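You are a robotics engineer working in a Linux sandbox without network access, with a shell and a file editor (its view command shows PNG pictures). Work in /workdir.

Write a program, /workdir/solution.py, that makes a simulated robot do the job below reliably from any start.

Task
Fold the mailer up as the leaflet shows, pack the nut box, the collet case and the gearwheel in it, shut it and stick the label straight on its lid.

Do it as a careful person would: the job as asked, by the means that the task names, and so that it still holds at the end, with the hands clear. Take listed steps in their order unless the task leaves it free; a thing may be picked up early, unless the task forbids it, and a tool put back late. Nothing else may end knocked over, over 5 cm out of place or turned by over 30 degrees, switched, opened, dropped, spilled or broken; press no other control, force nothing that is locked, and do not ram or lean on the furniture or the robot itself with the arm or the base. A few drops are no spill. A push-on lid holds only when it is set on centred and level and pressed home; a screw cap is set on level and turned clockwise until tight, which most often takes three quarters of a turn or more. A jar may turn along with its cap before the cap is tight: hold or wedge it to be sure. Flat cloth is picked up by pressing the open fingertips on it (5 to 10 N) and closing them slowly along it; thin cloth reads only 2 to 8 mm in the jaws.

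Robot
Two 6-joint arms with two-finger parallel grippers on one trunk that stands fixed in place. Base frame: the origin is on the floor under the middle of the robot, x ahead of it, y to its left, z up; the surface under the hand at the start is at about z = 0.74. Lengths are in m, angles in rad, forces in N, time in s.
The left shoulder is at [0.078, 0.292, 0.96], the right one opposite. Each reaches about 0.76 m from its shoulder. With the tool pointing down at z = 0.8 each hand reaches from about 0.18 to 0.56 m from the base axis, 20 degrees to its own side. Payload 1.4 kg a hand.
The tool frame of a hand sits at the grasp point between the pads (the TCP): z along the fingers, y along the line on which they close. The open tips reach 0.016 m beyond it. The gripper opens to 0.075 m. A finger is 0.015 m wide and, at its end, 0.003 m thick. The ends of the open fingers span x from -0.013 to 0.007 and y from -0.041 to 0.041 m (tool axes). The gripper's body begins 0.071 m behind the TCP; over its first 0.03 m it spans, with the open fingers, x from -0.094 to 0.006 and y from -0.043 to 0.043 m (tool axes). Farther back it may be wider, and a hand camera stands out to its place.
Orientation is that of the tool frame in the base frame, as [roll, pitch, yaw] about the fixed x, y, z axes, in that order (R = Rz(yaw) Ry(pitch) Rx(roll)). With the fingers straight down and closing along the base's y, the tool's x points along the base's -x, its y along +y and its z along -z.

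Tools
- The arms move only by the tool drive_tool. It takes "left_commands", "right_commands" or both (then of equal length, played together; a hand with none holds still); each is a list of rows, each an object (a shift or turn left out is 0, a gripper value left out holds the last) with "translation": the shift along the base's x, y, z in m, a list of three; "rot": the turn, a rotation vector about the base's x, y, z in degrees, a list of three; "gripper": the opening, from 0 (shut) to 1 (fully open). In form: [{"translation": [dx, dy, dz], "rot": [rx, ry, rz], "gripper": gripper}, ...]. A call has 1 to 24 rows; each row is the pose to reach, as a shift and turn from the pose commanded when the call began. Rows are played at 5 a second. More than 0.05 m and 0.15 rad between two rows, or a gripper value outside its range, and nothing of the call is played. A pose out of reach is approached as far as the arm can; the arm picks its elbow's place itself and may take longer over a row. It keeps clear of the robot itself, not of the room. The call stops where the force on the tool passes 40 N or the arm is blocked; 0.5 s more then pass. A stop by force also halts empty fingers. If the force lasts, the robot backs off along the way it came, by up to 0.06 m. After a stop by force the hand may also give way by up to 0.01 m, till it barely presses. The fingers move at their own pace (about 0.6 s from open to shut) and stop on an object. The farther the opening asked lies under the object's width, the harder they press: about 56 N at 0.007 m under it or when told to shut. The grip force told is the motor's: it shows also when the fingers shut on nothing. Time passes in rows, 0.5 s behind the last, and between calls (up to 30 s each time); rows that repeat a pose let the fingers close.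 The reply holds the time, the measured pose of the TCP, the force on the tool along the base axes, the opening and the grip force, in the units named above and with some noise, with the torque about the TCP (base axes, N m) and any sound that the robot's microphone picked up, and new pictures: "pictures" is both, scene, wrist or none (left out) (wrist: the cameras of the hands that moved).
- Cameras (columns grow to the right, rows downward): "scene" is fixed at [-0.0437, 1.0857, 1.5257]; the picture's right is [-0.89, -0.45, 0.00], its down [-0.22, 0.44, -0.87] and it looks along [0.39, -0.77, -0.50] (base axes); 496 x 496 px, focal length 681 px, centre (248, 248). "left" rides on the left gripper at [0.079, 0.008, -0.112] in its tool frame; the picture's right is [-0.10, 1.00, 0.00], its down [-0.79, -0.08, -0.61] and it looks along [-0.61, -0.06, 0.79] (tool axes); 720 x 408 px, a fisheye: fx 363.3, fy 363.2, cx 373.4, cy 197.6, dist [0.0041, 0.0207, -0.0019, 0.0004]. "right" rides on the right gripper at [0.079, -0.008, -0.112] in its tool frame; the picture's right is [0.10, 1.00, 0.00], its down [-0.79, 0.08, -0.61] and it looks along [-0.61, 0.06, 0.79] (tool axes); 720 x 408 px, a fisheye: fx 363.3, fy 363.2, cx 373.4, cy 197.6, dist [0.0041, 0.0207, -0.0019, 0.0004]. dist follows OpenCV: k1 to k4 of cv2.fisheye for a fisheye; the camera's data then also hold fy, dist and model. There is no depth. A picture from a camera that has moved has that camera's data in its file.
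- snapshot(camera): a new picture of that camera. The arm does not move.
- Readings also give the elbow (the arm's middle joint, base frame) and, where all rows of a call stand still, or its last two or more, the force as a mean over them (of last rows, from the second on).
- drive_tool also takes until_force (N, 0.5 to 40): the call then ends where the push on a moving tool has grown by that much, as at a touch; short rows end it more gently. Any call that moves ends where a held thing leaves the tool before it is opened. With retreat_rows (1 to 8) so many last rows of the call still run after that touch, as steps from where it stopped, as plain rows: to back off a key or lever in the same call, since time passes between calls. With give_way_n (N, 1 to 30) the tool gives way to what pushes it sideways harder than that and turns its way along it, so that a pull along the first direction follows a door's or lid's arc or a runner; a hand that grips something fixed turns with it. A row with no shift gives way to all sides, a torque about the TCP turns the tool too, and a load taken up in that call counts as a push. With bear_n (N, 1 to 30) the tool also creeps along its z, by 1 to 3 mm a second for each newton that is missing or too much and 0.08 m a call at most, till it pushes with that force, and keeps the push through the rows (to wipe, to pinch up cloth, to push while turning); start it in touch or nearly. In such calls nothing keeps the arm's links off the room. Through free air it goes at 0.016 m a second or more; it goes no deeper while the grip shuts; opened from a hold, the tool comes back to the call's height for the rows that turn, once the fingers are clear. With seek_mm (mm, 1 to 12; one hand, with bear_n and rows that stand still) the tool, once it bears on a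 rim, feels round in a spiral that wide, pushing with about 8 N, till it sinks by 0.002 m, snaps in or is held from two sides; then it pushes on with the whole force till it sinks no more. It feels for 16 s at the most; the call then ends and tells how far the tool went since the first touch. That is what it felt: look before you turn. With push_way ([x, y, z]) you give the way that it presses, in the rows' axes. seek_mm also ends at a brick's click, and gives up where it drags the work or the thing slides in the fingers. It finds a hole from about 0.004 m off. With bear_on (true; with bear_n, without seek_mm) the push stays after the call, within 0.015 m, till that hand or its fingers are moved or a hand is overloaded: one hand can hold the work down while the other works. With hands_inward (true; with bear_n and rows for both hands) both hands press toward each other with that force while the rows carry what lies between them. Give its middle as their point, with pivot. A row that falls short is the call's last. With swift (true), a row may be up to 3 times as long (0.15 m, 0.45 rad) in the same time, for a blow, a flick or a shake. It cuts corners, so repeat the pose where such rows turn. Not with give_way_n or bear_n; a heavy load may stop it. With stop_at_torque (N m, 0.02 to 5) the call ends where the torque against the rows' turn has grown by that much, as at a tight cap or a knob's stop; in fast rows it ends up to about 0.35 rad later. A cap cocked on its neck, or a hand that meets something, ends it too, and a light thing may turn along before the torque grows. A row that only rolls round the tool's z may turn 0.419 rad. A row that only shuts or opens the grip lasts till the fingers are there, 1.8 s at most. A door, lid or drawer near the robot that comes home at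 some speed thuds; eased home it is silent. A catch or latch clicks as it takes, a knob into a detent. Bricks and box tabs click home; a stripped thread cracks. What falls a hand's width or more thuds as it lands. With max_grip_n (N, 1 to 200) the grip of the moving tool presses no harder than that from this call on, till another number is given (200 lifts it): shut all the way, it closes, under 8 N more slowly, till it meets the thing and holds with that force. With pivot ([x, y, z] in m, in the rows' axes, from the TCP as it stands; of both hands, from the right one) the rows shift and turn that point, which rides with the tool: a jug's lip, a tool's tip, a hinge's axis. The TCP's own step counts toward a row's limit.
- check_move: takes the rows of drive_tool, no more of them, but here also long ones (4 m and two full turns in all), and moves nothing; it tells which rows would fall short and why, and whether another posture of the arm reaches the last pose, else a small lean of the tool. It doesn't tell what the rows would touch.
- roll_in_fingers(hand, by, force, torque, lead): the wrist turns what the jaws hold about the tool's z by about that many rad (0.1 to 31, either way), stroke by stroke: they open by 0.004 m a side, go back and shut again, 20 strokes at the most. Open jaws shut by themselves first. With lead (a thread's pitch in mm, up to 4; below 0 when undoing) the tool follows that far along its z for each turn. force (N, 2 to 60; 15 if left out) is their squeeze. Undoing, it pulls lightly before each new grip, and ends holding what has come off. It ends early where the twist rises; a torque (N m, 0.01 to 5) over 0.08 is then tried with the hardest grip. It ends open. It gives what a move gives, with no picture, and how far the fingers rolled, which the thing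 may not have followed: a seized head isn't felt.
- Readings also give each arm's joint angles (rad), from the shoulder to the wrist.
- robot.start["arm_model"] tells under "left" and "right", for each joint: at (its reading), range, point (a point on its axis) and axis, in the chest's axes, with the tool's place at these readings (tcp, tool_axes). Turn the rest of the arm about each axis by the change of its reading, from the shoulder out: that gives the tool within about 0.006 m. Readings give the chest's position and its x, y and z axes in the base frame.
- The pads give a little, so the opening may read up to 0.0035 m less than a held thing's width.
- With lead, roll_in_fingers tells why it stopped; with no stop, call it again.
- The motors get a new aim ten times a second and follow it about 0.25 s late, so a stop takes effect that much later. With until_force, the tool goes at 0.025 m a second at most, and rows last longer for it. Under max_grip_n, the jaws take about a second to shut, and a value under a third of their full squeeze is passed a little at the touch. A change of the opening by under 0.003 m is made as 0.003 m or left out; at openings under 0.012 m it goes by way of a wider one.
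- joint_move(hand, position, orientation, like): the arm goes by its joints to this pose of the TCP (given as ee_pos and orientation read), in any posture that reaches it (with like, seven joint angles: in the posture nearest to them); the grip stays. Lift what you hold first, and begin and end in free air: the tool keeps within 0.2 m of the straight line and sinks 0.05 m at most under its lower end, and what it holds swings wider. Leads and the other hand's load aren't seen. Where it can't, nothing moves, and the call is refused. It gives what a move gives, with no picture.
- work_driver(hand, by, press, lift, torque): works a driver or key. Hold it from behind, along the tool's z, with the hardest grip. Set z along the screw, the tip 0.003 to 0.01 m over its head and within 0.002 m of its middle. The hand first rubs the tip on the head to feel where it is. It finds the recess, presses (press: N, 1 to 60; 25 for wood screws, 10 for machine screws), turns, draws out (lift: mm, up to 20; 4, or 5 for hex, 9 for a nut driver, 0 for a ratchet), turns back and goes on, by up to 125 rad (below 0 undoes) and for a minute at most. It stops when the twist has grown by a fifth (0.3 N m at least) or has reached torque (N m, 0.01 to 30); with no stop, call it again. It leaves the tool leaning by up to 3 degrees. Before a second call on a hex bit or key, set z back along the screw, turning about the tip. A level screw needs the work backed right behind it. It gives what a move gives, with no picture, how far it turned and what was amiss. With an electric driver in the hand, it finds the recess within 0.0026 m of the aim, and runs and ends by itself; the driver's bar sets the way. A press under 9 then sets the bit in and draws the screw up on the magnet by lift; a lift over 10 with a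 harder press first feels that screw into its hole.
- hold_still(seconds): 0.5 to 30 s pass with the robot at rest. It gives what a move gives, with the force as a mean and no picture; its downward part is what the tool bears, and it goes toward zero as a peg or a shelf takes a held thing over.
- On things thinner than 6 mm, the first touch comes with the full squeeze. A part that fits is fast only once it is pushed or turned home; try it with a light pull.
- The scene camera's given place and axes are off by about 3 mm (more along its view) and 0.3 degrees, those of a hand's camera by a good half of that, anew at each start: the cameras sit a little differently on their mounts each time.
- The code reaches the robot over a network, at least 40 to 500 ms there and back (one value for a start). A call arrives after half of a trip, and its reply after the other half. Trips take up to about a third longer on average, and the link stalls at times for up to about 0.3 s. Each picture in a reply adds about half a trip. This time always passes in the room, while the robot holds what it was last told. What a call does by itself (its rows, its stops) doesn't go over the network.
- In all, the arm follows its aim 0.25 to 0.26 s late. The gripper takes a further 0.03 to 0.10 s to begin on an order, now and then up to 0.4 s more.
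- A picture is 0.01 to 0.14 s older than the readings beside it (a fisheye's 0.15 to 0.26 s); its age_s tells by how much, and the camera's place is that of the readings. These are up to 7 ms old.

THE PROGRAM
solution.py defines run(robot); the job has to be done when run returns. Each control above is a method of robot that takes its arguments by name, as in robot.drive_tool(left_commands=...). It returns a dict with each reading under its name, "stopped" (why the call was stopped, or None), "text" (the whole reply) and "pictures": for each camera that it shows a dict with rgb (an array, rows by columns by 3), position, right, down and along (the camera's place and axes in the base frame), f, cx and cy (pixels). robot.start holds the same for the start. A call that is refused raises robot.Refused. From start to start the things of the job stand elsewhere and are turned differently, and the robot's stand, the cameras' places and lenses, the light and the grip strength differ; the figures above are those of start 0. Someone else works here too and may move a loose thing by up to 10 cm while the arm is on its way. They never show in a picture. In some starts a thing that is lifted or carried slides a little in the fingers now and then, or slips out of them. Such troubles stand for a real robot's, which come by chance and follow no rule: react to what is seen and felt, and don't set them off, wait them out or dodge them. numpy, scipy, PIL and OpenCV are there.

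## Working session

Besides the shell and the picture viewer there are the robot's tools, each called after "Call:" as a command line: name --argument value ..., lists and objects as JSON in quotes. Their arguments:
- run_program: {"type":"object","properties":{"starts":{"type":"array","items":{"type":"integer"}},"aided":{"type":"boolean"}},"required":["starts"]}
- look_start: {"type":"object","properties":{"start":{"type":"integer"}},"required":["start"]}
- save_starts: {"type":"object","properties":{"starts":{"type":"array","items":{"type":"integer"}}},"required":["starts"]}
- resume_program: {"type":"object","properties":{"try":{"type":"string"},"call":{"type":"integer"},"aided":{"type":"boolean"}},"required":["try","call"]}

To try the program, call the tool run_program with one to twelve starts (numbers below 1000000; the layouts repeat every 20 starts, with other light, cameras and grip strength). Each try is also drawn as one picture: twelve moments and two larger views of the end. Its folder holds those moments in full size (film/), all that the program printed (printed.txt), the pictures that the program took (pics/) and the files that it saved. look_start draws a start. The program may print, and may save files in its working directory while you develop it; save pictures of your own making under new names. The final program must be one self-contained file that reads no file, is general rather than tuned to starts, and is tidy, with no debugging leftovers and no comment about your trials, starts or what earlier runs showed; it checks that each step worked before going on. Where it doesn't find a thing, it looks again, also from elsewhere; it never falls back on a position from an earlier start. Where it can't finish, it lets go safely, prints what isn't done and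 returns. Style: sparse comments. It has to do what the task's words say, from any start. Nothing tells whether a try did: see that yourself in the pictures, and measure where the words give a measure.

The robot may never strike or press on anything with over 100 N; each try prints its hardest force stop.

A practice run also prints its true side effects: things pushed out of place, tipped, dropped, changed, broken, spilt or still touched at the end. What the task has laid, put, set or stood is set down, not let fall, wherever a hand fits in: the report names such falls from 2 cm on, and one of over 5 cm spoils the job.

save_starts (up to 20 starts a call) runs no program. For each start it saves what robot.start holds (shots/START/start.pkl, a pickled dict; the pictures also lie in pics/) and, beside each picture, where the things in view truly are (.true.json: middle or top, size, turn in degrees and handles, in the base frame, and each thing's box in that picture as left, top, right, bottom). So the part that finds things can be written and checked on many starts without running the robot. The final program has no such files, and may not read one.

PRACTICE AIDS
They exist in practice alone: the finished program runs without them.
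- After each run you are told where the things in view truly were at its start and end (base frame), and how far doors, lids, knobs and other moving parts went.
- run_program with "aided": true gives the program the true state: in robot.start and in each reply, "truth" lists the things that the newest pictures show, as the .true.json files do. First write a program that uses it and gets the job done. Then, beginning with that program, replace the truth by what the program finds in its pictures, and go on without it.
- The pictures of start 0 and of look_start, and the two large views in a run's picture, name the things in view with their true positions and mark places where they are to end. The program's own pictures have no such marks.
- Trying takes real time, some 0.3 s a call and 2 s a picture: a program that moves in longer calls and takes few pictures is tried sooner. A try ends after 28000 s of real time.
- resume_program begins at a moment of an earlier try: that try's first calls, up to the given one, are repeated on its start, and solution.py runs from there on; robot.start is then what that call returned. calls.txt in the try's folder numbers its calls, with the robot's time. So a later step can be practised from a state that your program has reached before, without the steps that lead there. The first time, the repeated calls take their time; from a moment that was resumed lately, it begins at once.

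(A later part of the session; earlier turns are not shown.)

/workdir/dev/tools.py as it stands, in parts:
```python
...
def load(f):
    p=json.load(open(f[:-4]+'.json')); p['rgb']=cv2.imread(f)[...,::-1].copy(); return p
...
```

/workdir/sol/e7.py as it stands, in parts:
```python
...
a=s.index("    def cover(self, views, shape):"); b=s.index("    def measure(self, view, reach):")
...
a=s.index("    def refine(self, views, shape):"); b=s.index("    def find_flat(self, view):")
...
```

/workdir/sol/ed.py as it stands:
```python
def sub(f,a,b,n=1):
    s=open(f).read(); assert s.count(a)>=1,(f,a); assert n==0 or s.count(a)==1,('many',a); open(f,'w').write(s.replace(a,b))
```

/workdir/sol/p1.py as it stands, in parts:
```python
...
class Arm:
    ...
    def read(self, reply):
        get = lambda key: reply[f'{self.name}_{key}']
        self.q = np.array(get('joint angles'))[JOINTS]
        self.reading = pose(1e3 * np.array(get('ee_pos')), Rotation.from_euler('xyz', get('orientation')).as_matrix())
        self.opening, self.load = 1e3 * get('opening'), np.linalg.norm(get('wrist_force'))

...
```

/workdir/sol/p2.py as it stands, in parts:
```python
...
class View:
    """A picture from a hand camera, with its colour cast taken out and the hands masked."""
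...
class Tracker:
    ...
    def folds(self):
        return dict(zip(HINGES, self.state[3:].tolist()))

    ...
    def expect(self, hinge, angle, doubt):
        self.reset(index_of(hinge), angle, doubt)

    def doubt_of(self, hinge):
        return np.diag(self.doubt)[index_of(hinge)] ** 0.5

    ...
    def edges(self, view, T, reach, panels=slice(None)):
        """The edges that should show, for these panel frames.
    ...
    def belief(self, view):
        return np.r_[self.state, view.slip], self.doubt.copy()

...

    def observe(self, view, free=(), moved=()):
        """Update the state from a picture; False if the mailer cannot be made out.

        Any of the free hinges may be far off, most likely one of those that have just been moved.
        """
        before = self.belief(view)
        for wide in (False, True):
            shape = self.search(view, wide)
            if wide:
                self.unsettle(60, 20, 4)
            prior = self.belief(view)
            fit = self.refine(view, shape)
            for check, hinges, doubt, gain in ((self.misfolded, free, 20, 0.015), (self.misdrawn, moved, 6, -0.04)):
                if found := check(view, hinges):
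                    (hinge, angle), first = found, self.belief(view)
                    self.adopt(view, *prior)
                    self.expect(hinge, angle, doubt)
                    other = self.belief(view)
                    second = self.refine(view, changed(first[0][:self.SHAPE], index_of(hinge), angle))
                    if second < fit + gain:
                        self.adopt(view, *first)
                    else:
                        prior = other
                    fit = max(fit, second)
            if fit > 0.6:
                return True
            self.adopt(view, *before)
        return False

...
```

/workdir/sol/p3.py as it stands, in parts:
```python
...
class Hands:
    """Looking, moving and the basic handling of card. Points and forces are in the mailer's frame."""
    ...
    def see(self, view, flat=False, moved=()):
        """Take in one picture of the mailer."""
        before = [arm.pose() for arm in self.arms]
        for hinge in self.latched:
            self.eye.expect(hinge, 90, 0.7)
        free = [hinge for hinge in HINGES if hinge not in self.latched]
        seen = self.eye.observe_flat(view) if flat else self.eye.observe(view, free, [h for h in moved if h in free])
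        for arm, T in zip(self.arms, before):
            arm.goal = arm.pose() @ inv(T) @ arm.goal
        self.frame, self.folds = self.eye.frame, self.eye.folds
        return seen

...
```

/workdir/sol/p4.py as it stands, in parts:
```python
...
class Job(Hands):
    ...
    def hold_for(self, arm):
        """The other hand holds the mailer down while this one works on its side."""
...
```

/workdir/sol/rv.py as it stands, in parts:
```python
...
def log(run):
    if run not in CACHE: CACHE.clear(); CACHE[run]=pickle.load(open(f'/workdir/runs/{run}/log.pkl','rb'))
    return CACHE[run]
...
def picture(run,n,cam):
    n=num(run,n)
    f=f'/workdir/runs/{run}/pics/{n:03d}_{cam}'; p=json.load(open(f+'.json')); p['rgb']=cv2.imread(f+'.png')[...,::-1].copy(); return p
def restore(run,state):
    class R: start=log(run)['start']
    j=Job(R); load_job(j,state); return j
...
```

```bash
cd /workdir/sol; export OMP_NUM_THREADS=1 OPENBLAS_NUM_THREADS=1; cat > wing1.py <<'EOF'
# pretend that an unfolded wing or flap has just been folded
import sys; A=sys.argv[1:]; sys.argv=sys.argv[:1]; __name__='x'; exec(open('rv.py').read())
R=[]
for run in [f.split('/')[3] for f in sorted(glob.glob(f'/workdir/runs/{A[0]}_*/log.pkl'))]:
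    L=log(run)
    for e in L['sees']:
        st=[a['step'] for a in L['acts'] if a['n']<e['n']]
        if not st or st[-1] not in(12,13,14,15): continue
        for h,ex,lim in ((e['arm']+' wing',(92,30),80),('flap',(66,20),57)):
            if h not in e['tf'] or e['tf'][h]>30 or (h!='flap' and st[-1]<14): continue
            for moved in ((),(h,)):
                j=restore(run,e['before']); j.eye.expect(h,*ex); v=View(getattr(j,e['arm']),picture(run,e['n'],e['arm'])); ok=j.see(v,moved=moved)
                R.append((h,e['arm'],bool(moved),run,e['n'],e['tf'][h],j.folds[h],j.eye.doubt_of(h),ok,lim))
for k in sorted({r[:3] for r in R}):
    S=[r for r in R if r[:3]==k]
    print(k,len(S),'accepted',sum(r[6]>=r[9] and r[7]<10 and r[8] for r in S),'off',[(r[3],r[4],round(r[5]),round(r[6]),round(r[7])) for r in S if abs(r[5]-r[6])>15][:5])
EOF
time timeout 570 python3 wing1.py '1[23][592]'
```

```text
('flap', 'left', False) 43 accepted 0 off [('129_start80', 543, 0, 66, 20), ('132_start203', 574, 0, 66, 20)]
('flap', 'left', True) 43 accepted 0 off [('129_start80', 543, 0, 66, 20), ('132_start203', 574, 0, 66, 20)]
('flap', 'right', False) 2 accepted 0 off [('129_start80', 540, 0, 66, 20), ('132_start203', 571, 0, 66, 20)]
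('flap', 'right', True) 2 accepted 0 off [('129_start80', 540, 0, 66, 20), ('132_start203', 571, 0, 66, 20)]
('left wing', 'left', False) 43 accepted 0 off [('122_start40', 578, 1, 92, 30), ('122_start45', 612, 1, 92, 30), ('122_start53', 588, 0, 92, 30), ('122_start54', 587, 2, 92, 30), ('125_start62', 695, 2, 92, 30)]
('left wing', 'left', True) 43 accepted 0 off [('122_start40', 578, 1, 92, 30), ('122_start45', 612, 1, 92, 30), ('122_start53', 588, 0, 92, 30), ('122_start54', 587, 2, 92, 30), ('125_start62', 695, 2, 92, 30)]
('right wing', 'right', False) 49 accepted 0 off [('122_start40', 608, 7, 92, 30), ('122_start42', 720, 9, 92, 30), ('122_start45', 641, 10, 92, 30), ('122_start53', 621, 9, 92, 30), ('122_start54', 616, 7, 92, 30)]
('right wing', 'right', True) 49 accepted 0 off [('122_start40', 608, 7, 92, 30), ('122_start42', 720, 9, 92, 30), ('122_start45', 641, 10, 92, 30), ('122_start53', 621, 9, 92, 30), ('122_start54', 616, 7, 92, 30)]
real	0m49.432s
user	0m48.987s
sys	0m0.204s
```

```bash
cd /workdir/sol; export OMP_NUM_THREADS=1 OPENBLAS_NUM_THREADS=1; cat > e2.py <<'EOF'
from ed import sub
sub('p2.py','''    def observe(self, view, free=(), moved=()):
        """Update the state from a picture; False if the mailer cannot be made out.

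        Any of the free hinges may be far off, most likely one of those that have just been moved.
        """
        before = self.belief(view)''','''    def observe(self, view, free=(), moved=()):
        """Update the state from a picture; False if the mailer cannot be made out.

        Any free hinge may be far off. An ear shows against other card, so one that was moved is told by its edges.
        """
        before, ears = self.belief(view), [hinge for hinge in moved if hinge.endswith('ear')]''')
sub('p2.py','''(self.misdrawn, moved, 6, -0.04)''','''(self.misdrawn, ears, 6, -0.04)''')
sub('p3.py','''self.eye.observe(view, free, [h for h in moved if h in free])''','''self.eye.observe(view, free, moved)''')
EOF
python3 e2.py; python3 ear1.py '1[23][2]'; ./mk final; python3 lint.py; diff /workdir/solution.py old/final_a.py
```

```text
left back ear neg 0 accepted 0 off>15 0 | pos 34 off>10 []
left front ear neg 19 accepted 0 off>15 0 | pos 15 off>10 []
right back ear neg 0 accepted 0 off>15 0 | pos 1 off>10 []
right front ear neg 3 accepted 0 off>15 0 | pos 5 off>10 []
cpu 0.17880652214285708
attrs never read set()
long []
697,698c697,704
<     def edges(self, view, T, reach, panels=slice(None)):
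<         """The edges that should show, for these panel frames.
---
>     def misfolded(self, view, hinges):
>         """One of these hinges and an angle for it that explains the picture clearly better, or None."""
>         shape = self.state[:self.SHAPE]
>         covered = self.cover(view, shape)
>         trials = [(self.cover(view, changed(shape, index_of(hinge), angle)), hinge, angle)
>                   for hinge in hinges for angle in range(-10, 141, 10)]
>         best, *found = max(trials, default=[covered])
>         return found if best > covered + 1.8 * max(covered, 400) ** 0.5 else None
700,707c706,711
<         Gives their panels, how twists shift them, how far off they are found, how sharp they are (1 is just enough),
<         which of them belong to the outline, and which of them count.
<         """
<         chosen, eye = np.isin(EDGE_PANEL, np.arange(len(T))[panels]), view.camera[:3, 3]
<         panel = EDGE_PANEL[chosen]
<         R = T[panel, :3, :3]
<         P, along, out = (np.einsum('nij,nj->ni', R, v[chosen]) for v in (EDGE_POINT, EDGE_ALONG, EDGE_OUT))
<         P += T[panel, :3, 3]
---
>     def measure(self, view, reach):
>         """Offsets of the seen edges from the expected ones, their weights, and how the state moves them."""
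>         T, eye = self.panels(self.state[:self.SHAPE]), view.camera[:3, 3]
>         R = T[EDGE_PANEL, :3, :3]
>         P, along, out = (np.einsum('nij,nj->ni', R, v) for v in (EDGE_POINT, EDGE_ALONG, EDGE_OUT))
>         P += T[EDGE_PANEL, :3, 3]
718d721
<         outer = outer[seen]
720c723,724
<             return panel[seen], np.zeros((0, 6)), np.zeros(0), np.zeros(0), outer, outer
---
>             return np.zeros(0), np.zeros(0), np.zeros((0, len(self.state) + 6)), np.zeros(0, bool)
>         outer = outer[seen]
723c727
<         card, clear, light = (view.profiles(image, uv, n, reach) for image in (view.card, view.clear, view.light))
---
>         card, clear = (view.profiles(image, uv, n, reach) for image in (view.card, view.clear))
724a729,730
>         offset, size = strongest(falls(card) * usable, reach)
>         light = view.profiles(view.light, uv, n, reach)
726,734c732,734
<         steps = np.where(outer[:, None], falls(card) / 0.8, np.abs(falls(light)) * on_card / 0.15)
<         offsets, sharp = strongest(steps * usable, reach)
<         counts = usable[:, usable.shape[1] // 2] & ((sharp > 1) | (light[:, -4] > -0.55) | ~outer)
<         return panel[seen], rows, offsets, sharp, outer, counts
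< 
<     def support(self, view, shape, hinge):
<         """How well the edges that this hinge carries show in the picture."""
<         *_, sharp, _, counts = self.edges(view, self.panels(shape), 3, CARRIED[:, index_of(hinge)])
<         return (np.clip(sharp[counts] / 1.6, 0, 1) - 0.5).sum()
---
>         inner_offset, inner_size = strongest(np.abs(falls(light)) * usable * on_card, reach)
>         offset = np.where(outer, offset, inner_offset)
>         weight = np.where(outer, size > 0.8, 0.25 * (inner_size > 0.15))
736,759d735
<     def misfolded(self, view, hinges):
<         """One of these hinges and an angle for it that clearly explains the covered area better, or None."""
<         shape = self.state[:self.SHAPE]
<         covered = self.cover(view, shape)
<         trials = [(self.cover(view, changed(shape, index_of(hinge), angle)), hinge, angle)
<                   for hinge in hinges for angle in range(-10, 141, 10)]
<         best, *found = max(trials, default=[covered])
<         return found if best > covered + 1.8 * max(covered, 400) ** 0.5 else None
< 
<     def misdrawn(self, view, hinges):
<         """One of these hinges and a far angle for it at which its edges show clearly better, or None."""
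<         shape, angles = self.state[:self.SHAPE], np.arange(-24, 137, 4)
<         for hinge in hinges:
<             support = np.array([self.support(view, changed(shape, index_of(hinge), a), hinge) for a in angles])
<             far = np.abs(angles - shape[index_of(hinge)]) > 20
<             near = support[~far].max(initial=self.support(view, shape, hinge))
<             if support[far].max() > max(near + 5, 4):
<                 return hinge, angles[far][support[far].argmax()]
<         return None
< 
<     def measure(self, view, reach):
<         """Offsets of the seen edges from the expected ones, their weights, and how the state moves them."""
<         T, arm = self.panels(self.state[:self.SHAPE]), view.arm
<         panel, rows, offsets, sharp, outer, counts = self.edges(view, T, reach)
762a739
>         arm = view.arm
767,768c744,745
<         J = np.zeros((len(rows), len(self.state) + 6))
<         J[:, :self.SHAPE] = rows @ np.transpose(shape) * CARRIED[panel]
---
>         J = np.zeros((len(uv), len(self.state) + 6))
>         J[:, :self.SHAPE] = rows @ np.transpose(shape) * CARRIED[EDGE_PANEL[seen]]
771c748
<         return offsets, (sharp > 1) * np.where(outer, 1, 0.25), J, outer & counts
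---
>         return offset, weight, J, outer & usable[:, usable.shape[1] // 2] & ((weight > 0) | (light[:, -4] > -0.55))
798,803c775,777
<     def observe(self, view, free=(), moved=()):
<         """Update the state from a picture; False if the mailer cannot be made out.
< 
<         Any free hinge may be far off. An ear shows against other card, so one that was moved is told by its edges.
<         """
<         before, ears = self.belief(view), [hinge for hinge in moved if hinge.endswith('ear')]
---
>     def observe(self, view, hinges=()):
>         """Update the state from a picture; False if the mailer cannot be made out. These hinges may be far off."""
>         before = self.belief(view)
810,821c784,791
<             for check, hinges, doubt, gain in ((self.misfolded, free, 20, 0.015), (self.misdrawn, ears, 6, -0.04)):
<                 if found := check(view, hinges):
<                     (hinge, angle), first = found, self.belief(view)
<                     self.adopt(view, *prior)
<                     self.expect(hinge, angle, doubt)
<                     other = self.belief(view)
<                     second = self.refine(view, changed(first[0][:self.SHAPE], index_of(hinge), angle))
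<                     if second < fit + gain:
<                         self.adopt(view, *first)
<                     else:
<                         prior = other
<                     fit = max(fit, second)
---
>             if found := self.misfolded(view, hinges):
>                 (hinge, angle), first = found, self.belief(view)
>                 self.adopt(view, *prior)
>                 self.expect(hinge, angle, 20)
>                 second = self.refine(view, changed(first[0][:self.SHAPE], index_of(hinge), angle))
>                 if second < fit + 0.015:
>                     self.adopt(view, *first)
>                 fit = max(fit, second)
1060c1030
<     def see(self, view, flat=False, moved=()):
---
>     def see(self, view, flat=False):
1066c1036
<         seen = self.eye.observe_flat(view) if flat else self.eye.observe(view, free, moved)
---
>         seen = self.eye.observe_flat(view) if flat else self.eye.observe(view, free)
1088c1058
<             seen |= self.see(self.snap(arm), moved=hinges)
---
>             seen |= self.see(self.snap(arm))
```

```bash
cd /workdir/sol; export OMP_NUM_THREADS=1 OPENBLAS_NUM_THREADS=1; cat > miss.py <<'EOF'

import inspect
_fold=Job.fold_ear; _go=Hands.go
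def fold_ear(self,arm,wall):
    if self.attempt: return _fold(self,arm,wall)
    self.hold_for(arm)
    def go(job,a,path=None,force=None,opening=None,**k):
        if sys._getframe(1).f_code.co_name=='fold_ear' and isinstance(path,list):
            path,force=(path[:5],force[:5]) if len(force)>1 else (path[:0]+[job.first],force)
            job.first=path[0]
        return _go(job,a,path,force,opening,**k)
    Hands.go=go
    try: _fold(self,arm,wall)
    finally: Hands.go=_go
Job.fold_ear=fold_ear
EOF
python3 - <<'EOF'
import pickle,glob
for f in sorted(glob.glob('/workdir/runs/132_*/log.pkl'))[:12]:
    L=pickle.load(open(f,'rb')); print(f.split('/')[3],[(a['step'],a['n']) for a in L['acts'] if a['step'] in(4,5,7,8)],L['end'][:20])
EOF
ls /workdir/runs/132_start200
```

```text
132_start200 [(4, 224), (5, 257), (7, 440), (8, 460)] finished
132_start201 [(4, 215), (5, 248), (7, 385), (8, 421)] finished
132_start202 [(4, 222), (5, 257), (7, 394), (8, 431)] finished
132_start203 [(4, 167), (5, 200), (7, 335), (8, 370)] NOT DONE shutting th
132_start204 [(4, 211), (5, 245), (7, 483), (8, 519)] finished
132_start205 [(4, 182), (5, 216)] NOT DONE folding the
132_start206 [] NOT DONE raising the
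132_start207 [(4, 191), (5, 224), (7, 368), (7, 409), (8, 429)] finished
132_start208 [] NOT DONE raising the
132_start209 [(4, 180), (5, 214), (7, 485), (8, 519)] finished
132_start210 [(4, 199), (5, 232), (7, 449), (8, 484)] finished
132_start211 [] NOT DONE raising the
calls.txt
film
film.png
log.pkl
pics
printed.txt
solution.py
```

```bash
cd /workdir/sol; export OMP_NUM_THREADS=1 OPENBLAS_NUM_THREADS=1; tail -30 /workdir/runs/132_start206/solution.py | cut -c1-160 | head -40; ./mk TMAX=3600 FIX=0 LAST=9 SCENE=0 x=miss.py
```

```text
                    if SCENE: job.body.call('snapshot',camera='scene')
                    raise
            if not job.achieve(done,act,most): end='NOT DONE '+what; break
        else: job.finish()
    except Done: end='time at '+what
    except Exception: end=traceback.format_exc()[-500:]
    LOG['end']=end; LOG['last']=dump_job(job); save()
    print(f'{end} t{D["t"]:.0f} troubles {sum(bool(a["trouble"]) for a in LOG["acts"])}')
TMAX=4500
LAST=99
FIX=0
SCENE=1
FILM=()
CP=None

# fault injection: a call is cut short and both aims are reset, as at a force stop
_plain_call=Body.call; INJ=dict(rng=None,p=0.012,left=6)
def _inject(body,tool,**k):
    if INJ['rng'] is None: INJ['rng']=np.random.default_rng(int(1e5*abs(body.robot.start['left_ee_pos'][0]+body.robot.start['right_wrist_force'][1]/7+body.robot
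    names=[h for h in('left','right') if h+'_commands' in k]; w=''.join(stack())
    if tool!='drive_tool' or 'travel' in w or 'start_afresh' in w or 'finish' in w or len(k[names[0]+'_commands'])<3 or INJ['rng'].random()>INJ['p'] or not INJ[
    INJ['left']-=1; n=int(INJ['rng'].integers(1,len(k[names[0]+'_commands']))); cmd={a.name:a.command for a in body.arms}
    def step(T,row): return pose(T[:3,3]+1e3*np.array(row['translation']),rotv(np.radians(row['rot']))@T[:3,:3])
    for h in names:
        rows=k[h+'_commands']; last=rows[-1]; first=pose(cmd[h][:3,3]-1e3*np.array(last['translation']),rotv(np.radians(last['rot'])).T@cmd[h][:3,:3])
        k[h+'_commands']=rows[:n]; cmd[h]=step(first,rows[n-1])
    _plain_call(body,tool,**k); here={a.name:a.reading for a in body.arms}
    rows={h+'_commands':[{'translation':((here[h][:3,3]-cmd[h][:3,3])*u/1e3).tolist(),'rot':(u*np.degrees(logr(here[h][:3,:3]@cmd[h][:3,:3].T))).tolist()} for u
    r=dict(_plain_call(body,'drive_tool',**rows)); r['stopped']='INJECTED'; return r
Body.call=_inject
```

Call:
run_program --starts '[212,213,214]' --aided true

```text
start 212: the program ran to its end; ended at 1476 s after 505 calls; force stops 0; side effects: spares box right side is still touched; spares box right inner is still touched; spares box right dust is still touched; spares box right roll is still touched; picture: runs/139_start212/film.png
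truly, at the start (base frame, m): mailer middle [0.334, 0.018, 0.741], turned -110.0 degrees; nut box middle [0.424, 0.475, 0.748], turned 154.0 degrees; mailer inside top [0.337, 0.016, 0.743], turned -110.0 degrees; collet case middle [0.298, 0.319, 0.748], turned -47.0 degrees; gearwheel middle [0.412, 0.383, 0.748], turned -169.0 degrees; label middle [0.51, -0.18, 0.806], turned -90.0 degrees; red gear guard middle [0.29, -0.485, 0.765], turned -90.0 degrees; motor module middle [0.19, -0.481, 0.766], turned -90.0 degrees; spindle gear middle [0.4, -0.543, 0.767], turned 0.0 degrees; mailer left inner wall middle [0.397, 0.193, 0.741], turned to -0.0 degrees (shut 90.0, open 0.0); headstock middle [0.219, -0.575, 0.776], turned -90.0 degrees; mailer left front ear middle [0.291, 0.142, 0.741], turned to -0.0 degrees (shut 90.0, open 0.0); mailer left wall top middle [0.386, 0.16, 0.741], turned to -0.0 degrees (shut 90.0, open 0.0); mailer right inner wall middle [0.27, -0.158, 0.741], turned to -0.0 degrees (shut 90.0, open 0.0); mailer left outer wall middle [0.373, 0.127, 0.741], turned to -0.0 degrees (shut 90.0, open 0.0); leaflet middle [0.584, 0.405, 0.873], turned -90.0 degrees
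truly, at the end (base frame, m): mailer middle [0.377, -0.023, 0.741], turned -89.0 degrees; nut box middle [0.424, 0.475, 0.748], turned 154.0 degrees; mailer inside top [0.381, -0.023, 0.743], turned -89.0 degrees; collet case middle [0.251, 0.362, 0.748], turned -70.0 degrees; gearwheel middle [0.412, 0.383, 0.748], turned -169.0 degrees; label middle [0.51, -0.18, 0.806], turned -90.0 degrees; mailer right outer wall middle [0.379, -0.106, 0.774], turned to 90.3 degrees (shut 90.0, open 0.0); mailer right inner wall middle [0.379, -0.099, 0.775], turned to 88.9 degrees (shut 90.0, open 0.0); mailer right wall top middle [0.379, -0.102, 0.806], turned to 91.5 degrees (shut 90.0, open 0.0); mailer right front ear middle [0.349, -0.103, 0.773], turned to 89.8 degrees (shut 90.0, open 0.0); mailer back wall middle [0.429, -0.021, 0.774], turned to 88.6 degrees (shut 90.0, open 0.0); mailer right lid wing middle [0.432, -0.117, 0.856], turned to 9.9 degrees (shut 90.0, open 0.0); mailer front wall middle [0.325, -0.024, 0.774], turned to 89.0 degrees (shut 90.0, open 0.0); mailer lid middle [0.434, -0.021, 0.856], turned to -3.4 degrees (shut 90.0, open 0.0); mailer left lid wing middle [0.432, 0.075, 0.856], turned to -1.0 degrees (shut 90.0, open 0.0); mailer left wall top middle [0.375, 0.058, 0.807], turned to 90.0 degrees (shut 90.0, open 0.0)
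truly, parts that move: mailer left inner wall turns from 90 (shut) to 0 (open) degrees: -0 at the start, -0 to 154.4 on the way, 89.3 at the end; mailer left front ear turns from 90 (shut) to 0 (open) degrees: -0 at the start, -21.2 to 135.4 on the way, 89.4 at the end; mailer left wall top turns from 90 (shut) to 0 (open) degrees: -0 at the start, -0.2 to 90.4 on the way, 90 at the end; mailer right inner wall turns from 90 (shut) to 0 (open) degrees: -0 at the start, -0 to 155 on the way, 88.9 at the end; mailer left outer wall turns from 90 (shut) to 0 (open) degrees: -0 at the start, -0 to 90.5 on the way, 89.6 at the end; mailer right wall top turns from 90 (shut) to 0 (open) degrees: -0 at the start, -0 to 91.8 on the way, 91.5 at the end; mailer right outer wall turns from 90 (shut) to 0 (open) degrees: -0 at the start, -0 to 90.4 on the way, 90.3 at the end; mailer right back ear turns from 90 (shut) to 0 (open) degrees: 0 at the start, -21.6 to 142.2 on the way, 89.9 at the end
last t1476 troubles 0

start 213: the program ran to its end; ended at 1526 s after 541 calls; force stops 1, the hardest at 44 N; side effects: spares box right side is still touched; spares box right inner is still touched; spares box right dust is still touched; spares box right roll is still touched; picture: runs/139_start213/film.png
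truly, at the start (base frame, m): mailer middle [0.369, -0.182, 0.741], turned -73.0 degrees; nut box middle [0.381, 0.227, 0.748], turned -13.0 degrees; mailer inside top [0.373, -0.181, 0.743], turned -73.0 degrees; collet case middle [0.452, 0.144, 0.748], turned 104.0 degrees; gearwheel middle [0.428, 0.311, 0.748], turned -2.0 degrees; label middle [0.56, -0.38, 0.806], turned -90.0 degrees; mailer front wall middle [0.29, -0.207, 0.741], turned to 0.0 degrees (shut 90.0, open 0.0); mailer left front ear middle [0.26, -0.109, 0.741], turned to -0.0 degrees (shut 90.0, open 0.0); mailer left outer wall middle [0.335, -0.072, 0.741], turned to -0.0 degrees (shut 90.0, open 0.0); mailer right front ear middle [0.321, -0.305, 0.741], turned to -0.0 degrees (shut 90.0, open 0.0); mailer left wall top middle [0.324, -0.037, 0.741], turned to -0.0 degrees (shut 90.0, open 0.0); mailer back wall middle [0.45, -0.158, 0.741], turned to -0.0 degrees (shut 90.0, open 0.0); mailer right outer wall middle [0.404, -0.293, 0.741], turned to -0.0 degrees (shut 90.0, open 0.0); mailer left inner wall middle [0.314, -0.004, 0.741], turned to -0.0 degrees (shut 90.0, open 0.0); mailer left back ear middle [0.418, -0.06, 0.741], turned to 0.0 degrees (shut 90.0, open 0.0); mailer right wall top middle [0.414, -0.328, 0.741], turned to -0.0 degrees (shut 90.0, open 0.0)
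truly, at the end (base frame, m): mailer middle [0.383, -0.169, 0.742], turned -89.0 degrees; nut box middle [0.381, 0.227, 0.748], turned -13.0 degrees; mailer inside top [0.387, -0.169, 0.743], turned -89.0 degrees; collet case middle [0.452, 0.144, 0.748], turned 104.0 degrees; gearwheel middle [0.428, 0.311, 0.748], turned -2.0 degrees; label middle [0.56, -0.38, 0.806], turned -90.0 degrees; mailer right outer wall middle [0.384, -0.252, 0.774], turned to 90.3 degrees (shut 90.0, open 0.0); mailer right inner wall middle [0.384, -0.245, 0.775], turned to 89.1 degrees (shut 90.0, open 0.0); mailer right wall top middle [0.384, -0.248, 0.806], turned to 91.4 degrees (shut 90.0, open 0.0); mailer right front ear middle [0.355, -0.249, 0.773], turned to 89.9 degrees (shut 90.0, open 0.0); mailer back wall middle [0.435, -0.168, 0.774], turned to 88.5 degrees (shut 90.0, open 0.0); mailer right lid wing middle [0.438, -0.264, 0.856], turned to 5.3 degrees (shut 90.0, open 0.0); mailer front wall middle [0.331, -0.17, 0.774], turned to 88.6 degrees (shut 90.0, open 0.0); mailer lid middle [0.439, -0.168, 0.856], turned to -1.9 degrees (shut 90.0, open 0.0); mailer left lid wing middle [0.437, -0.072, 0.856], turned to 0.7 degrees (shut 90.0, open 0.0); mailer left wall top middle [0.381, -0.088, 0.807], turned to 89.8 degrees (shut 90.0, open 0.0)
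truly, parts that move: mailer front wall turns from 90 (shut) to 0 (open) degrees: 0 at the start, 0 to 144.6 on the way, 88.6 at the end; mailer left front ear turns from 90 (shut) to 0 (open) degrees: -0 at the start, -22.6 to 130.4 on the way, 89.4 at the end; mailer left outer wall turns from 90 (shut) to 0 (open) degrees: -0 at the start, -0 to 90.4 on the way, 89.6 at the end; mailer right front ear turns from 90 (shut) to 0 (open) degrees: -0 at the start, -22.6 to 128.9 on the way, 89.9 at the end; mailer left wall top turns from 90 (shut) to 0 (open) degrees: -0 at the start, -0.1 to 90.2 on the way, 89.8 at the end; mailer back wall turns from 90 (shut) to 0 (open) degrees: -0 at the start, -0 to 142.9 on the way, 88.5 at the end; mailer right outer wall turns from 90 (shut) to 0 (open) degrees: -0 at the start, -0 to 90.4 on the way, 90.3 at the end; mailer left inner wall turns from 90 (shut) to 0 (open) degrees: -0 at the start, -0 to 154.4 on the way, 89.5 at the end
last t1526 troubles 1

start 214: the program ran to its end; ended at 1387 s after 512 calls; force stops 0; side effects: spares box right side is still touched; spares box right inner is still touched; spares box right dust is still touched; spares box right roll is still touched; picture: runs/139_start214/film.png
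truly, at the start (base frame, m): mailer middle [0.4, -0.088, 0.741], turned -108.0 degrees; nut box middle [0.39, 0.203, 0.748], turned 142.0 degrees; mailer inside top [0.404, -0.09, 0.743], turned -108.0 degrees; collet case middle [0.435, 0.286, 0.748], turned 78.0 degrees; gearwheel middle [0.397, 0.403, 0.748], turned 139.0 degrees; label middle [0.61, -0.28, 0.806], turned -90.0 degrees; mailer front wall middle [0.32, -0.062, 0.741], turned to 0.0 degrees (shut 90.0, open 0.0); mailer right front ear middle [0.289, -0.16, 0.741], turned to -0.0 degrees (shut 90.0, open 0.0); mailer left front ear middle [0.354, 0.035, 0.741], turned to -0.0 degrees (shut 90.0, open 0.0); mailer left inner wall middle [0.459, 0.089, 0.741], turned to -0.0 degrees (shut 90.0, open 0.0); mailer right outer wall middle [0.363, -0.199, 0.741], turned to -0.0 degrees (shut 90.0, open 0.0); mailer left wall top middle [0.448, 0.056, 0.741], turned to -0.0 degrees (shut 90.0, open 0.0); mailer left outer wall middle [0.436, 0.022, 0.741], turned to -0.0 degrees (shut 90.0, open 0.0); mailer right wall top middle [0.352, -0.233, 0.741], turned to -0.0 degrees (shut 90.0, open 0.0); mailer right inner wall middle [0.341, -0.266, 0.741], turned to -0.0 degrees (shut 90.0, open 0.0); mailer back wall middle [0.48, -0.115, 0.741], turned to -0.0 degrees (shut 90.0, open 0.0)
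truly, at the end (base frame, m): mailer middle [0.392, -0.044, 0.742], turned -88.0 degrees; nut box middle [0.351, 0.256, 0.748], turned 141.0 degrees; mailer inside top [0.396, -0.043, 0.743], turned -88.0 degrees; collet case middle [0.435, 0.286, 0.748], turned 78.0 degrees; gearwheel middle [0.397, 0.403, 0.748], turned 139.0 degrees; label middle [0.61, -0.28, 0.806], turned -90.0 degrees; mailer right outer wall middle [0.395, -0.127, 0.774], turned to 90.3 degrees (shut 90.0, open 0.0); mailer right inner wall middle [0.395, -0.12, 0.775], turned to 89.2 degrees (shut 90.0, open 0.0); mailer right wall top middle [0.395, -0.123, 0.806], turned to 91.3 degrees (shut 90.0, open 0.0); mailer right front ear middle [0.366, -0.125, 0.773], turned to 89.8 degrees (shut 90.0, open 0.0); mailer back wall middle [0.444, -0.041, 0.774], turned to 88.2 degrees (shut 90.0, open 0.0); mailer right lid wing middle [0.45, -0.137, 0.856], turned to 5.6 degrees (shut 90.0, open 0.0); mailer front wall middle [0.34, -0.046, 0.774], turned to 89.1 degrees (shut 90.0, open 0.0); mailer lid middle [0.449, -0.041, 0.856], turned to -1.9 degrees (shut 90.0, open 0.0); mailer left lid wing middle [0.444, 0.055, 0.856], turned to 0.2 degrees (shut 90.0, open 0.0); mailer left wall top middle [0.388, 0.037, 0.807], turned to 87.9 degrees (shut 90.0, open 0.0)
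truly, parts that move: mailer front wall turns from 90 (shut) to 0 (open) degrees: 0 at the start, 0 to 145.4 on the way, 89.1 at the end; mailer right front ear turns from 90 (shut) to 0 (open) degrees: -0 at the start, -24.5 to 128.1 on the way, 89.8 at the end; mailer left front ear turns from 90 (shut) to 0 (open) degrees: -0 at the start, -24.6 to 140.9 on the way, 89.4 at the end; mailer left inner wall turns from 90 (shut) to 0 (open) degrees: -0 at the start, -0 to 154.4 on the way, 91.5 at the end; mailer right outer wall turns from 90 (shut) to 0 (open) degrees: -0 at the start, -0 to 90.4 on the way, 90.3 at the end; mailer left wall top turns from 90 (shut) to 0 (open) degrees: -0 at the start, -0.1 to 88.9 on the way, 87.9 at the end; mailer left outer wall turns from 90 (shut) to 0 (open) degrees: -0 at the start, -0 to 90.4 on the way, 89.6 at the end; mailer right wall top turns from 90 (shut) to 0 (open) degrees: -0 at the start, -0 to 91.6 on the way, 91.3 at the end
last t1386 troubles 0
```

```bash
cd /workdir/sol; python3 - <<'EOF'
import pickle,glob
for f in sorted(glob.glob('/workdir/runs/139_*/log.pkl')):
    L=pickle.load(open(f,'rb')); print(f.split('/')[3],[(a['step'],a['n']) for a in L['acts'] if a['step'] in(4,5,7,8)],L['end'][:20],[a['trouble'] for a in L['acts'] if a['trouble']])
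    for e in L['sees']:
        m=[h for h in e['moved'] if 'ear' in h]
        if m: print('  ',e['n'],m[0],'true',e['tf'].get(m[0]),'got %.0f'%e['folds'][m[0]])
    for c in L['calls']:
        if c['stopped']: print('  STOP',c['n'],c['where'],c['stopped'])
EOF
```

```text
139_start212 [(4, 175), (4, 206), (5, 217), (5, 228), (7, 344), (7, 377), (8, 387), (8, 398)] last []
   206 right back ear true None got 24
   217 right back ear true None got 85
   228 right front ear true 16.8 got 17
   238 right front ear true 75.7 got 75
   377 left back ear true None got 24
   387 left back ear true None got 86
   398 left front ear true 19.9 got 17
   408 left front ear true None got 79
  STOP 329 ['fold_side:1815', 'latch:1848'] stopped in row 8 (right hand): the held thing left the tool; the commanded pose is now the measured one
  STOP 481 ['fold_side:1815', 'latch:1848'] stopped in row 8 (left hand): the held thing left the tool; the commanded pose is now the measured one
  STOP 484 ['fold_side:1815', 'latch:1853'] stopped in row 3 (left hand): the held thing left the tool; the commanded pose is now the measured one
139_start213 [(4, 162), (4, 195), (5, 206), (5, 216), (7, 385), (7, 417), (8, 428), (8, 440)] last ['stopped in row 6 (right hand): the force on the tool passed its limit at 44 N (the readings are from after the stop); the commanded pose is now the me @fold_side:1815.latch:1857 n328']
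   195 right back ear true None got 27
   206 right back ear true None got 83
   216 right front ear true 17.3 got 18
   226 right front ear true None got 76
   417 left back ear true None got 27
   428 left back ear true None got 88
   440 left front ear true None got 22
   452 left front ear true None got 76
  STOP 315 ['fold_side:1815', 'latch:1848'] stopped in row 5 (right hand): the held thing left the tool; the commanded pose is now the measured one
  STOP 317 ['fold_side:1815', 'latch:1852'] stopped in row 3 (right hand): the held thing left the tool; the commanded pose is now the measured one
  STOP 321 ['fold_side:1815', 'latch:1857'] stopped in row 14 (right hand): the held thing left the tool; the commanded pose is now the measured one
  STOP 328 ['fold_side:1815', 'latch:1857'] stopped in row 6 (right hand): the force on the tool passed its limit at 44 N (the readings are from after the stop); the commanded pose is now the measured one
  STOP 528 ['fold_side:1815', 'latch:1848'] stopped in row 8 (left hand): the held thing left the tool; the commanded pose is now the measured one
  STOP 530 ['fold_side:1815', 'latch:1852'] stopped in row 3 (left hand): the held thing left the tool; the commanded pose is now the measured one
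139_start214 [(4, 203), (4, 234), (5, 244), (5, 254), (7, 374), (7, 393), (8, 403), (8, 414)] last []
   234 right back ear true None got 27
   244 right back ear true None got 85
   254 right front ear true 17.8 got 16
   264 right front ear true 75.1 got 76
   393 left back ear true None got 26
   403 left back ear true None got 89
   414 left front ear true None got 22
   424 left front ear true None got 83
  STOP 359 ['fold_side:1815', 'latch:1848'] stopped in row 8 (right hand): the held thing left the tool; the commanded pose is now the measured one
  STOP 499 ['fold_side:1815', 'latch:1852'] stopped in row 4 (left hand): the held thing left the tool; the commanded pose is now the measured one
  STOP 501 ['fold_side:1815', 'latch:1853'] stopped in row 6 (left hand): the held thing left the tool; the commanded pose is now the measured one
```

```bash
cd /workdir/sol; python3 - <<'EOF'
import pickle,glob,numpy as np
np.set_printoptions(suppress=True,precision=1,linewidth=200)
L=pickle.load(open('/workdir/runs/139_start213/log.pkl','rb'))
for c in L['calls']:
    if 308<=c['n']<=333 or (340<c['n']<385 and 'latch' in ''.join(c['where'])):
        a=c['arms']['r']; F=c['frame']
        print(c['n'],c['where'][-1],'lag',(a['goal']-a['pose'])[:3,3]@F[:3,:3],'force',np.array(a['force']),'felt',np.array(a['felt']),'op %.1f'%a['opening'],a['grip'],c['heard'] and c['heard'][0][:30],(c['stopped'] or '')[:60])
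EOF
grep -n "passed its limit\|blocked" /workdir/runs/13[56]_start*/calls.txt | cut -c1-200 | head; sed -n '/    def move/,$p' p1.py | head -120
```

```text
308 roll_over:1833 lag [ 0.1  0.1 -1.3] force [0. 0. 0.] felt [-0.3  0.   1.2] op 71.8 0.0 [] 
309 roll_over:1838 lag [-0.4 -0.2  0.4] force [ 0.   0.  -0.5] felt [ 1.6 -0.4 -0.6] op 48.1 0.3 [] 
310 roll_over:1838 lag [0.5 2.5 1. ] force [ 0.   1.2 -0.5] felt [ 0.6 -1.9 -0.2] op 48.1 0.9 [] 
311 roll_over:1838 lag [ 0.2  1.3 -0.2] force [ 0.   0.7 -1. ] felt [-0.9 -1.1  1.3] op 36.6 0.3 [] 
312 roll_over:1838 lag [-1.8  1.1 -4.4] force [ 0.   0.  -0.5] felt [-0.5 -0.4  3.2] op 28.1 1.0 [] 
313 latch:1846 lag [-0.9 -3.  -0.5] force [0. 0. 0.] felt [-0.3  1.   0.3] op 31.4 0.0 [] 
314 latch:1847 lag [ 2.2 -6.7 -2.9] force [0. 0. 0.] felt [-2.5  1.5  2.2] op 28.9 1.9 [] 
315 latch:1848 lag [ 1.4 -6.2 -8. ] force [ 0.  0. -4.] felt [-0.3  0.2  0.7] op 20.4 4.0 [] stopped in row 5 (right hand): the held thing left the tool;
316 latch:1848 lag [-0.6 -5.3 -3.9] force [ 0.  0. -4.] felt [-2.   0.5 10.1] op 20.7 6.5 [] 
317 latch:1852 lag [-2.6 -6.1 -6.5] force [  2.  -0. -13.] felt [-0.2  0.1  1.7] op 18.5 4.9 [] stopped in row 3 (right hand): the held thing left the tool;
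318 latch:1852 lag [-1.6 -4.4 -3.9] force [  2.  -0. -13.] felt [-5.5  0.  17.1] op 18.5 6.1 [] 
319 latch:1853 lag [-1.8 -1.8 -3.7] force [  2.  -0. -13.] felt [-2.8 -0.2 15.1] op 11.8 22.5 [] 
320 latch:1856 lag [-1.  -2.  -2.4] force [  4.4  -0.  -22. ] felt [-9.8 -2.8 25.2] op 11.5 14.5 [] 
321 latch:1857 lag [-7.3 -2.5 -7.1] force [  4.4  -0.  -22. ] felt [ 1.   0.  -0.3] op 8.1 58.8 [] stopped in row 14 (right hand): the held thing left the tool
322 latch:1857 lag [-2.9 -0.2 -2.8] force [  4.4  -0.  -22. ] felt [-7.6 -0.5 20.7] op 8.1 59.2 [] 
323 latch:1856 lag [-1.2  0.4  0.9] force [  5.  -0. -25.] felt [-9.9 -2.5 26.5] op 8.1 59.4 [] 
324 latch:1857 lag [-2.6  0.3 -1.6] force [  5.  -0. -25.] felt [-5.5 -1.  27.6] op 8.1 59.2 [] 
325 latch:1856 lag [-0.6  0.8  1.3] force [  5.6  -0.  -28. ] felt [-9.4 -1.6 29. ] op 8.1 59.0 [] 
326 latch:1857 lag [-1.   0.8  0.9] force [  5.6  -0.  -28. ] felt [-6.7 -0.5 28.1] op 8.1 59.4 [] 
327 latch:1856 lag [-0.7  0.8  1.6] force [  6.2  -0.  -31. ] felt [-7.1 -1.6 31.2] op 8.1 58.8 [] 
328 latch:1857 lag [-6.7 -1.4 -6.1] force [  6.2  -0.  -31. ] felt [-1.4  0.3  3.9] op 8.1 59.2 [] stopped in row 6 (right hand): the force on the tool passed 
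329 back_off:1135 lag [-1.  -3.6 -0.8] force [0. 0. 0.] felt [-2.4  1.6  4.5] op 40.0 0.0 [] 
330 back_off:1136 lag [6.7 2.1 9. ] force [0. 0. 0.] felt [ 0.5 -1.6 -0.2] op 40.3 0.5 [] 
331 back_off:1135 lag [6.7 2.2 9. ] force [0. 0. 0.] felt [ 0.6 -0.2  0.5] op 40.3 0.5 [] 
332 back_off:1136 lag [ 9.4  3.9 10.1] force [0. 0. 0.] felt [ 0.7 -0.2 -0.8] op 40.3 0.1 [] 
333 back_off:1135 lag [9.  4.6 9.7] force [0. 0. 0.] felt [ 0.8  0.5 -0.2] op 40.3 0.2 [] 
372 latch:1846 lag [ 0.9 -2.6  1.3] force [0. 0. 0.] felt [-1.   1.1 -1.2] op 28.1 0.4 [] 
373 latch:1847 lag [ 0.7 -3.   0. ] force [0. 0. 0.] felt [-0.7 -0.4  0.8] op 28.1 0.1 [] 
374 latch:1848 lag [ 0.9 -5.1 -3.3] force [ 0.  0. -4.] felt [-3.3  0.9  7.9] op 20.0 0.0 [] 
375 latch:1852 lag [ 1.  -3.6 -3. ] force [  2.  -0. -13.] felt [-4.1  0.5 15.1] op 16.6 0.0 [] 
376 latch:1853 lag [ 0.8 -0.4 -1.6] force [  2.  -0. -13.] felt [-3.3 -0.6 13.1] op 9.2 2.2 [] 
377 latch:1856 lag [ 1.3 -0.2 -1. ] force [  4.4  -0.1 -22. ] felt [-4.7  1.6 21.3] op 9.2 2.5 [] 
378 latch:1857 lag [ 1.  -0.2 -0.1] force [  4.4  -0.1 -22. ] felt [-5.5  0.3 20.9] op 9.6 2.9 heard: click 
379 latch:1862 lag [ 0.9 -2.6  0.3] force [  4.4  -0.1 -22. ] felt [-4.8  2.  19.5] op 15.2 0.0 [] 
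380 latch:1864 lag [ 3.1 -1.1  2.9] force [0. 0. 0.] felt [-0.6  0.1 -1.1] op 15.5 0.0 [] 
381 latch:1865 lag [2.8 0.2 2.8] force [0. 0. 0.] felt [-0.2  0.3 -0.8] op 30.3 0.1 [] 
382 latch:1866 lag [-1.6  0.1  0.7] force [0. 0. 0.] felt [ 2.2  0.5 -1.1] op 30.3 0.1 [] 
    def move(self, plans, step=30, turn=7, hold=0, **options):
        """Each plan is (poses, force, opening); force and opening are one value or a list with one for each pose.

        A single force is reached gradually, at the end of the move.
        """
        ways = {arm: [arm.goal] + plan[0] for arm, plan in plans.items()}
        marks = []
        for i in range(len(next(iter(ways.values()))) - 1):
            n = max(row_count(way[i], way[i + 1], step, turn) for way in ways.values())
            marks += [(i, k / n) for k in range(1, n + 1)]
        marks += marks[-1:] * hold
        rows, last = [], {arm: arm.command for arm in plans}
        q, start = {arm: arm.q for arm in plans}, {arm: arm.force for arm in plans}
        for k, (i, u) in enumerate(marks):
            row = {}
            for arm, (_, force, opening) in plans.items():
                listed = lambda v: v[min(max(i - 1, 0), len(v) - 1)] * (1 - u) + v[min(i, len(v) - 1)] * u
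                if np.ndim(force) == 2:
                    arm.force = listed(force)
                elif force is not None:
                    arm.force = start[arm] + (force - start[arm]) * (k + 1) / len(marks)
                arm.goal = between(ways[arm][i], ways[arm][i + 1], u)
                command, q[arm] = arm.command_for(arm.goal, q[arm], arm.force)
                row[arm] = command, listed(opening) if np.ndim(opening) else opening
            rows += self.rows_to(last, row, 45, 8)
            last = {arm: row[arm][0] for arm in plans}
        self.play(rows, options)

    @staticmethod
    def rows_to(poses, row, step, turn):
        n = max(row_count(poses[arm], row[arm][0], step, turn) for arm in row)
        return [{arm: (between(poses[arm], T, k / n), opening) for arm, (T, opening) in row.items()}
                for k in range(1, n + 1)]

    def play(self, rows, options):
        """Send the rows, and take them up again where a call ended only because card left the fingers."""
        tries = 4
        while rows:
            commands = {}
            for arm in rows[0]:
                commands[arm.name + '_commands'] = listed = []
                for T, opening in (row[arm] for row in rows[:24]):
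                    listed.append({'translation': ((T[:3, 3] - arm.command[:3, 3]) / 1e3).tolist(),
                                   'rot': np.degrees(logr(T[:3, :3] @ arm.command[:3, :3].T)).tolist()})
                    if opening is not None:
                        listed[-1]['gripper'] = float(np.clip(opening / 75, 0, 1))
                arm.command = T
            reply = self.call('drive_tool', **commands, **options)
            why = reply['stopped'] or ''
            if 'left the tool' in why and tries:
                idle = {arm: (arm.command, None) for arm in self.arms}
                rows = [{**idle, **row} for row in rows[int(re.findall(r'\d+', why)[0]) - 1:]]
                for arm in self.arms:
                    arm.command, arm.in_step = arm.reading, False
                rows[:1] = self.rows_to({arm: arm.command for arm in self.arms}, rows[0], 20, 4)
                tries -= 1
                continue
            short = re.search(r'^(left|right) hand.*', reply['text'], re.M)
            if why or short:
                for arm in self.arms:
                    arm.forget()
                raise Trouble(why or short[0])
            rows = rows[24:]

    def get_in_step(self, arm):
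        """In free air, make the robot's aim exactly the one that is kept here."""
        if not arm.in_step:
            like = np.zeros(7)
            like[JOINTS] = arm.q
            with suppress(Trouble):
                self.call('joint_move', hand=arm.name, position=(arm.command[:3, 3] / 1e3).tolist(), like=like.tolist(),
                          orientation=Rotation.from_matrix(arm.command[:3, :3]).as_euler('xyz').tolist())
                arm.in_step = True

    def intrusion(self, arm, Q, opening, blocks):
        """How far the arm reaches into the margins round the blocks and the other arm, for each posture."""
        centres, radii = arm.spheres(np.atleast_2d(Q), opening)
        P = centres.reshape(-1, 3)
        others, sizes = arm.other.spheres([arm.other.q + arm.other.offsets(arm.other.q)], arm.other.opening)
        nearest = np.minimum(clearance(P, blocks), (cdist(P, others[0]) - sizes - 20).min(1))
        return (radii - nearest.reshape(len(centres), -1)).max(1)

    def route(self, arm, G, opening, blocks):
        """Postures that lead to pose G and keep clear of things."""
        first = arm.ik(arm.goal, arm.q)[0]
        last, miss = arm.posture(G)
        if miss > 15:
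            raise Trouble(f'a pose is out of reach of the {arm.name} hand')
        at_start, at_end = self.intrusion(arm, [first, last], opening, blocks)

        def judge(vias):
            stops = [first, *vias, last]
            Q = np.vstack([np.linspace(a, b, 2 + int(np.abs(b - a) @ [16, 16, 14, 10, 8, 5]))[:-1]
                           for a, b in zip(stops, stops[1:])] + [last])
            run = np.r_[0, np.cumsum(np.linalg.norm(np.diff(Q, axis=0) * [400, 400, 350, 250, 200, 120], axis=1))]
            allowed = np.maximum(0, np.maximum(at_start - run / 4, at_end - (run[-1] - run) / 4))
            excess = np.maximum(0, self.intrusion(arm, Q, opening, blocks) - allowed)
            return (excess ** 2).sum() + run[-1] / 30, excess.max(), vias, Q

        best = judge(np.linspace(first, last, 4)[1:3])
        if best[1] > 2:
            backs = (0, 0), (50, 20), (20, 80), (70, 130)
            outs, ins = ([arm.ik(back(T, *b), q, 15)[0] for b in backs] for T, q in ((arm.goal, first), (G, last)))
            best = min([best] + [judge(np.array([a, b])) for a in outs for b in ins], key=lambda found: found[0])
        random = np.random.default_rng(0)
        for k in range(250):
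            if best[1] < 3:
                break
            shift = random.normal(size=(2, 6)) * (random.random((2, 6)) < 0.5) * (0.08, 0.3)[k % 2]
            best = min(best, judge(np.clip(best[2] + shift, *arm.limits.T)), key=lambda found: found[0])
        return list(arm.fk(best[3][1:-1])) + [G], best[1]
```

```bash
cd /workdir/sol; export OMP_NUM_THREADS=1 OPENBLAS_NUM_THREADS=1; ./mk final; python3 lint.py; cp /workdir/solution.py old/final_b.py; mkdir -p old/g; cp p?.py old/g/; grep -n "open(\|pickle\|truth\|import " /workdir/solution.py
```

```text
attrs never read set()
long []
6:import math
7:import re
8:from contextlib import suppress
9:from functools import partial
10:from itertools import chain, islice
12:import cv2
13:import numpy as np
14:from scipy.linalg import block_diag
15:from scipy.spatial.distance import cdist
16:from scipy.spatial.transform import Rotation
```

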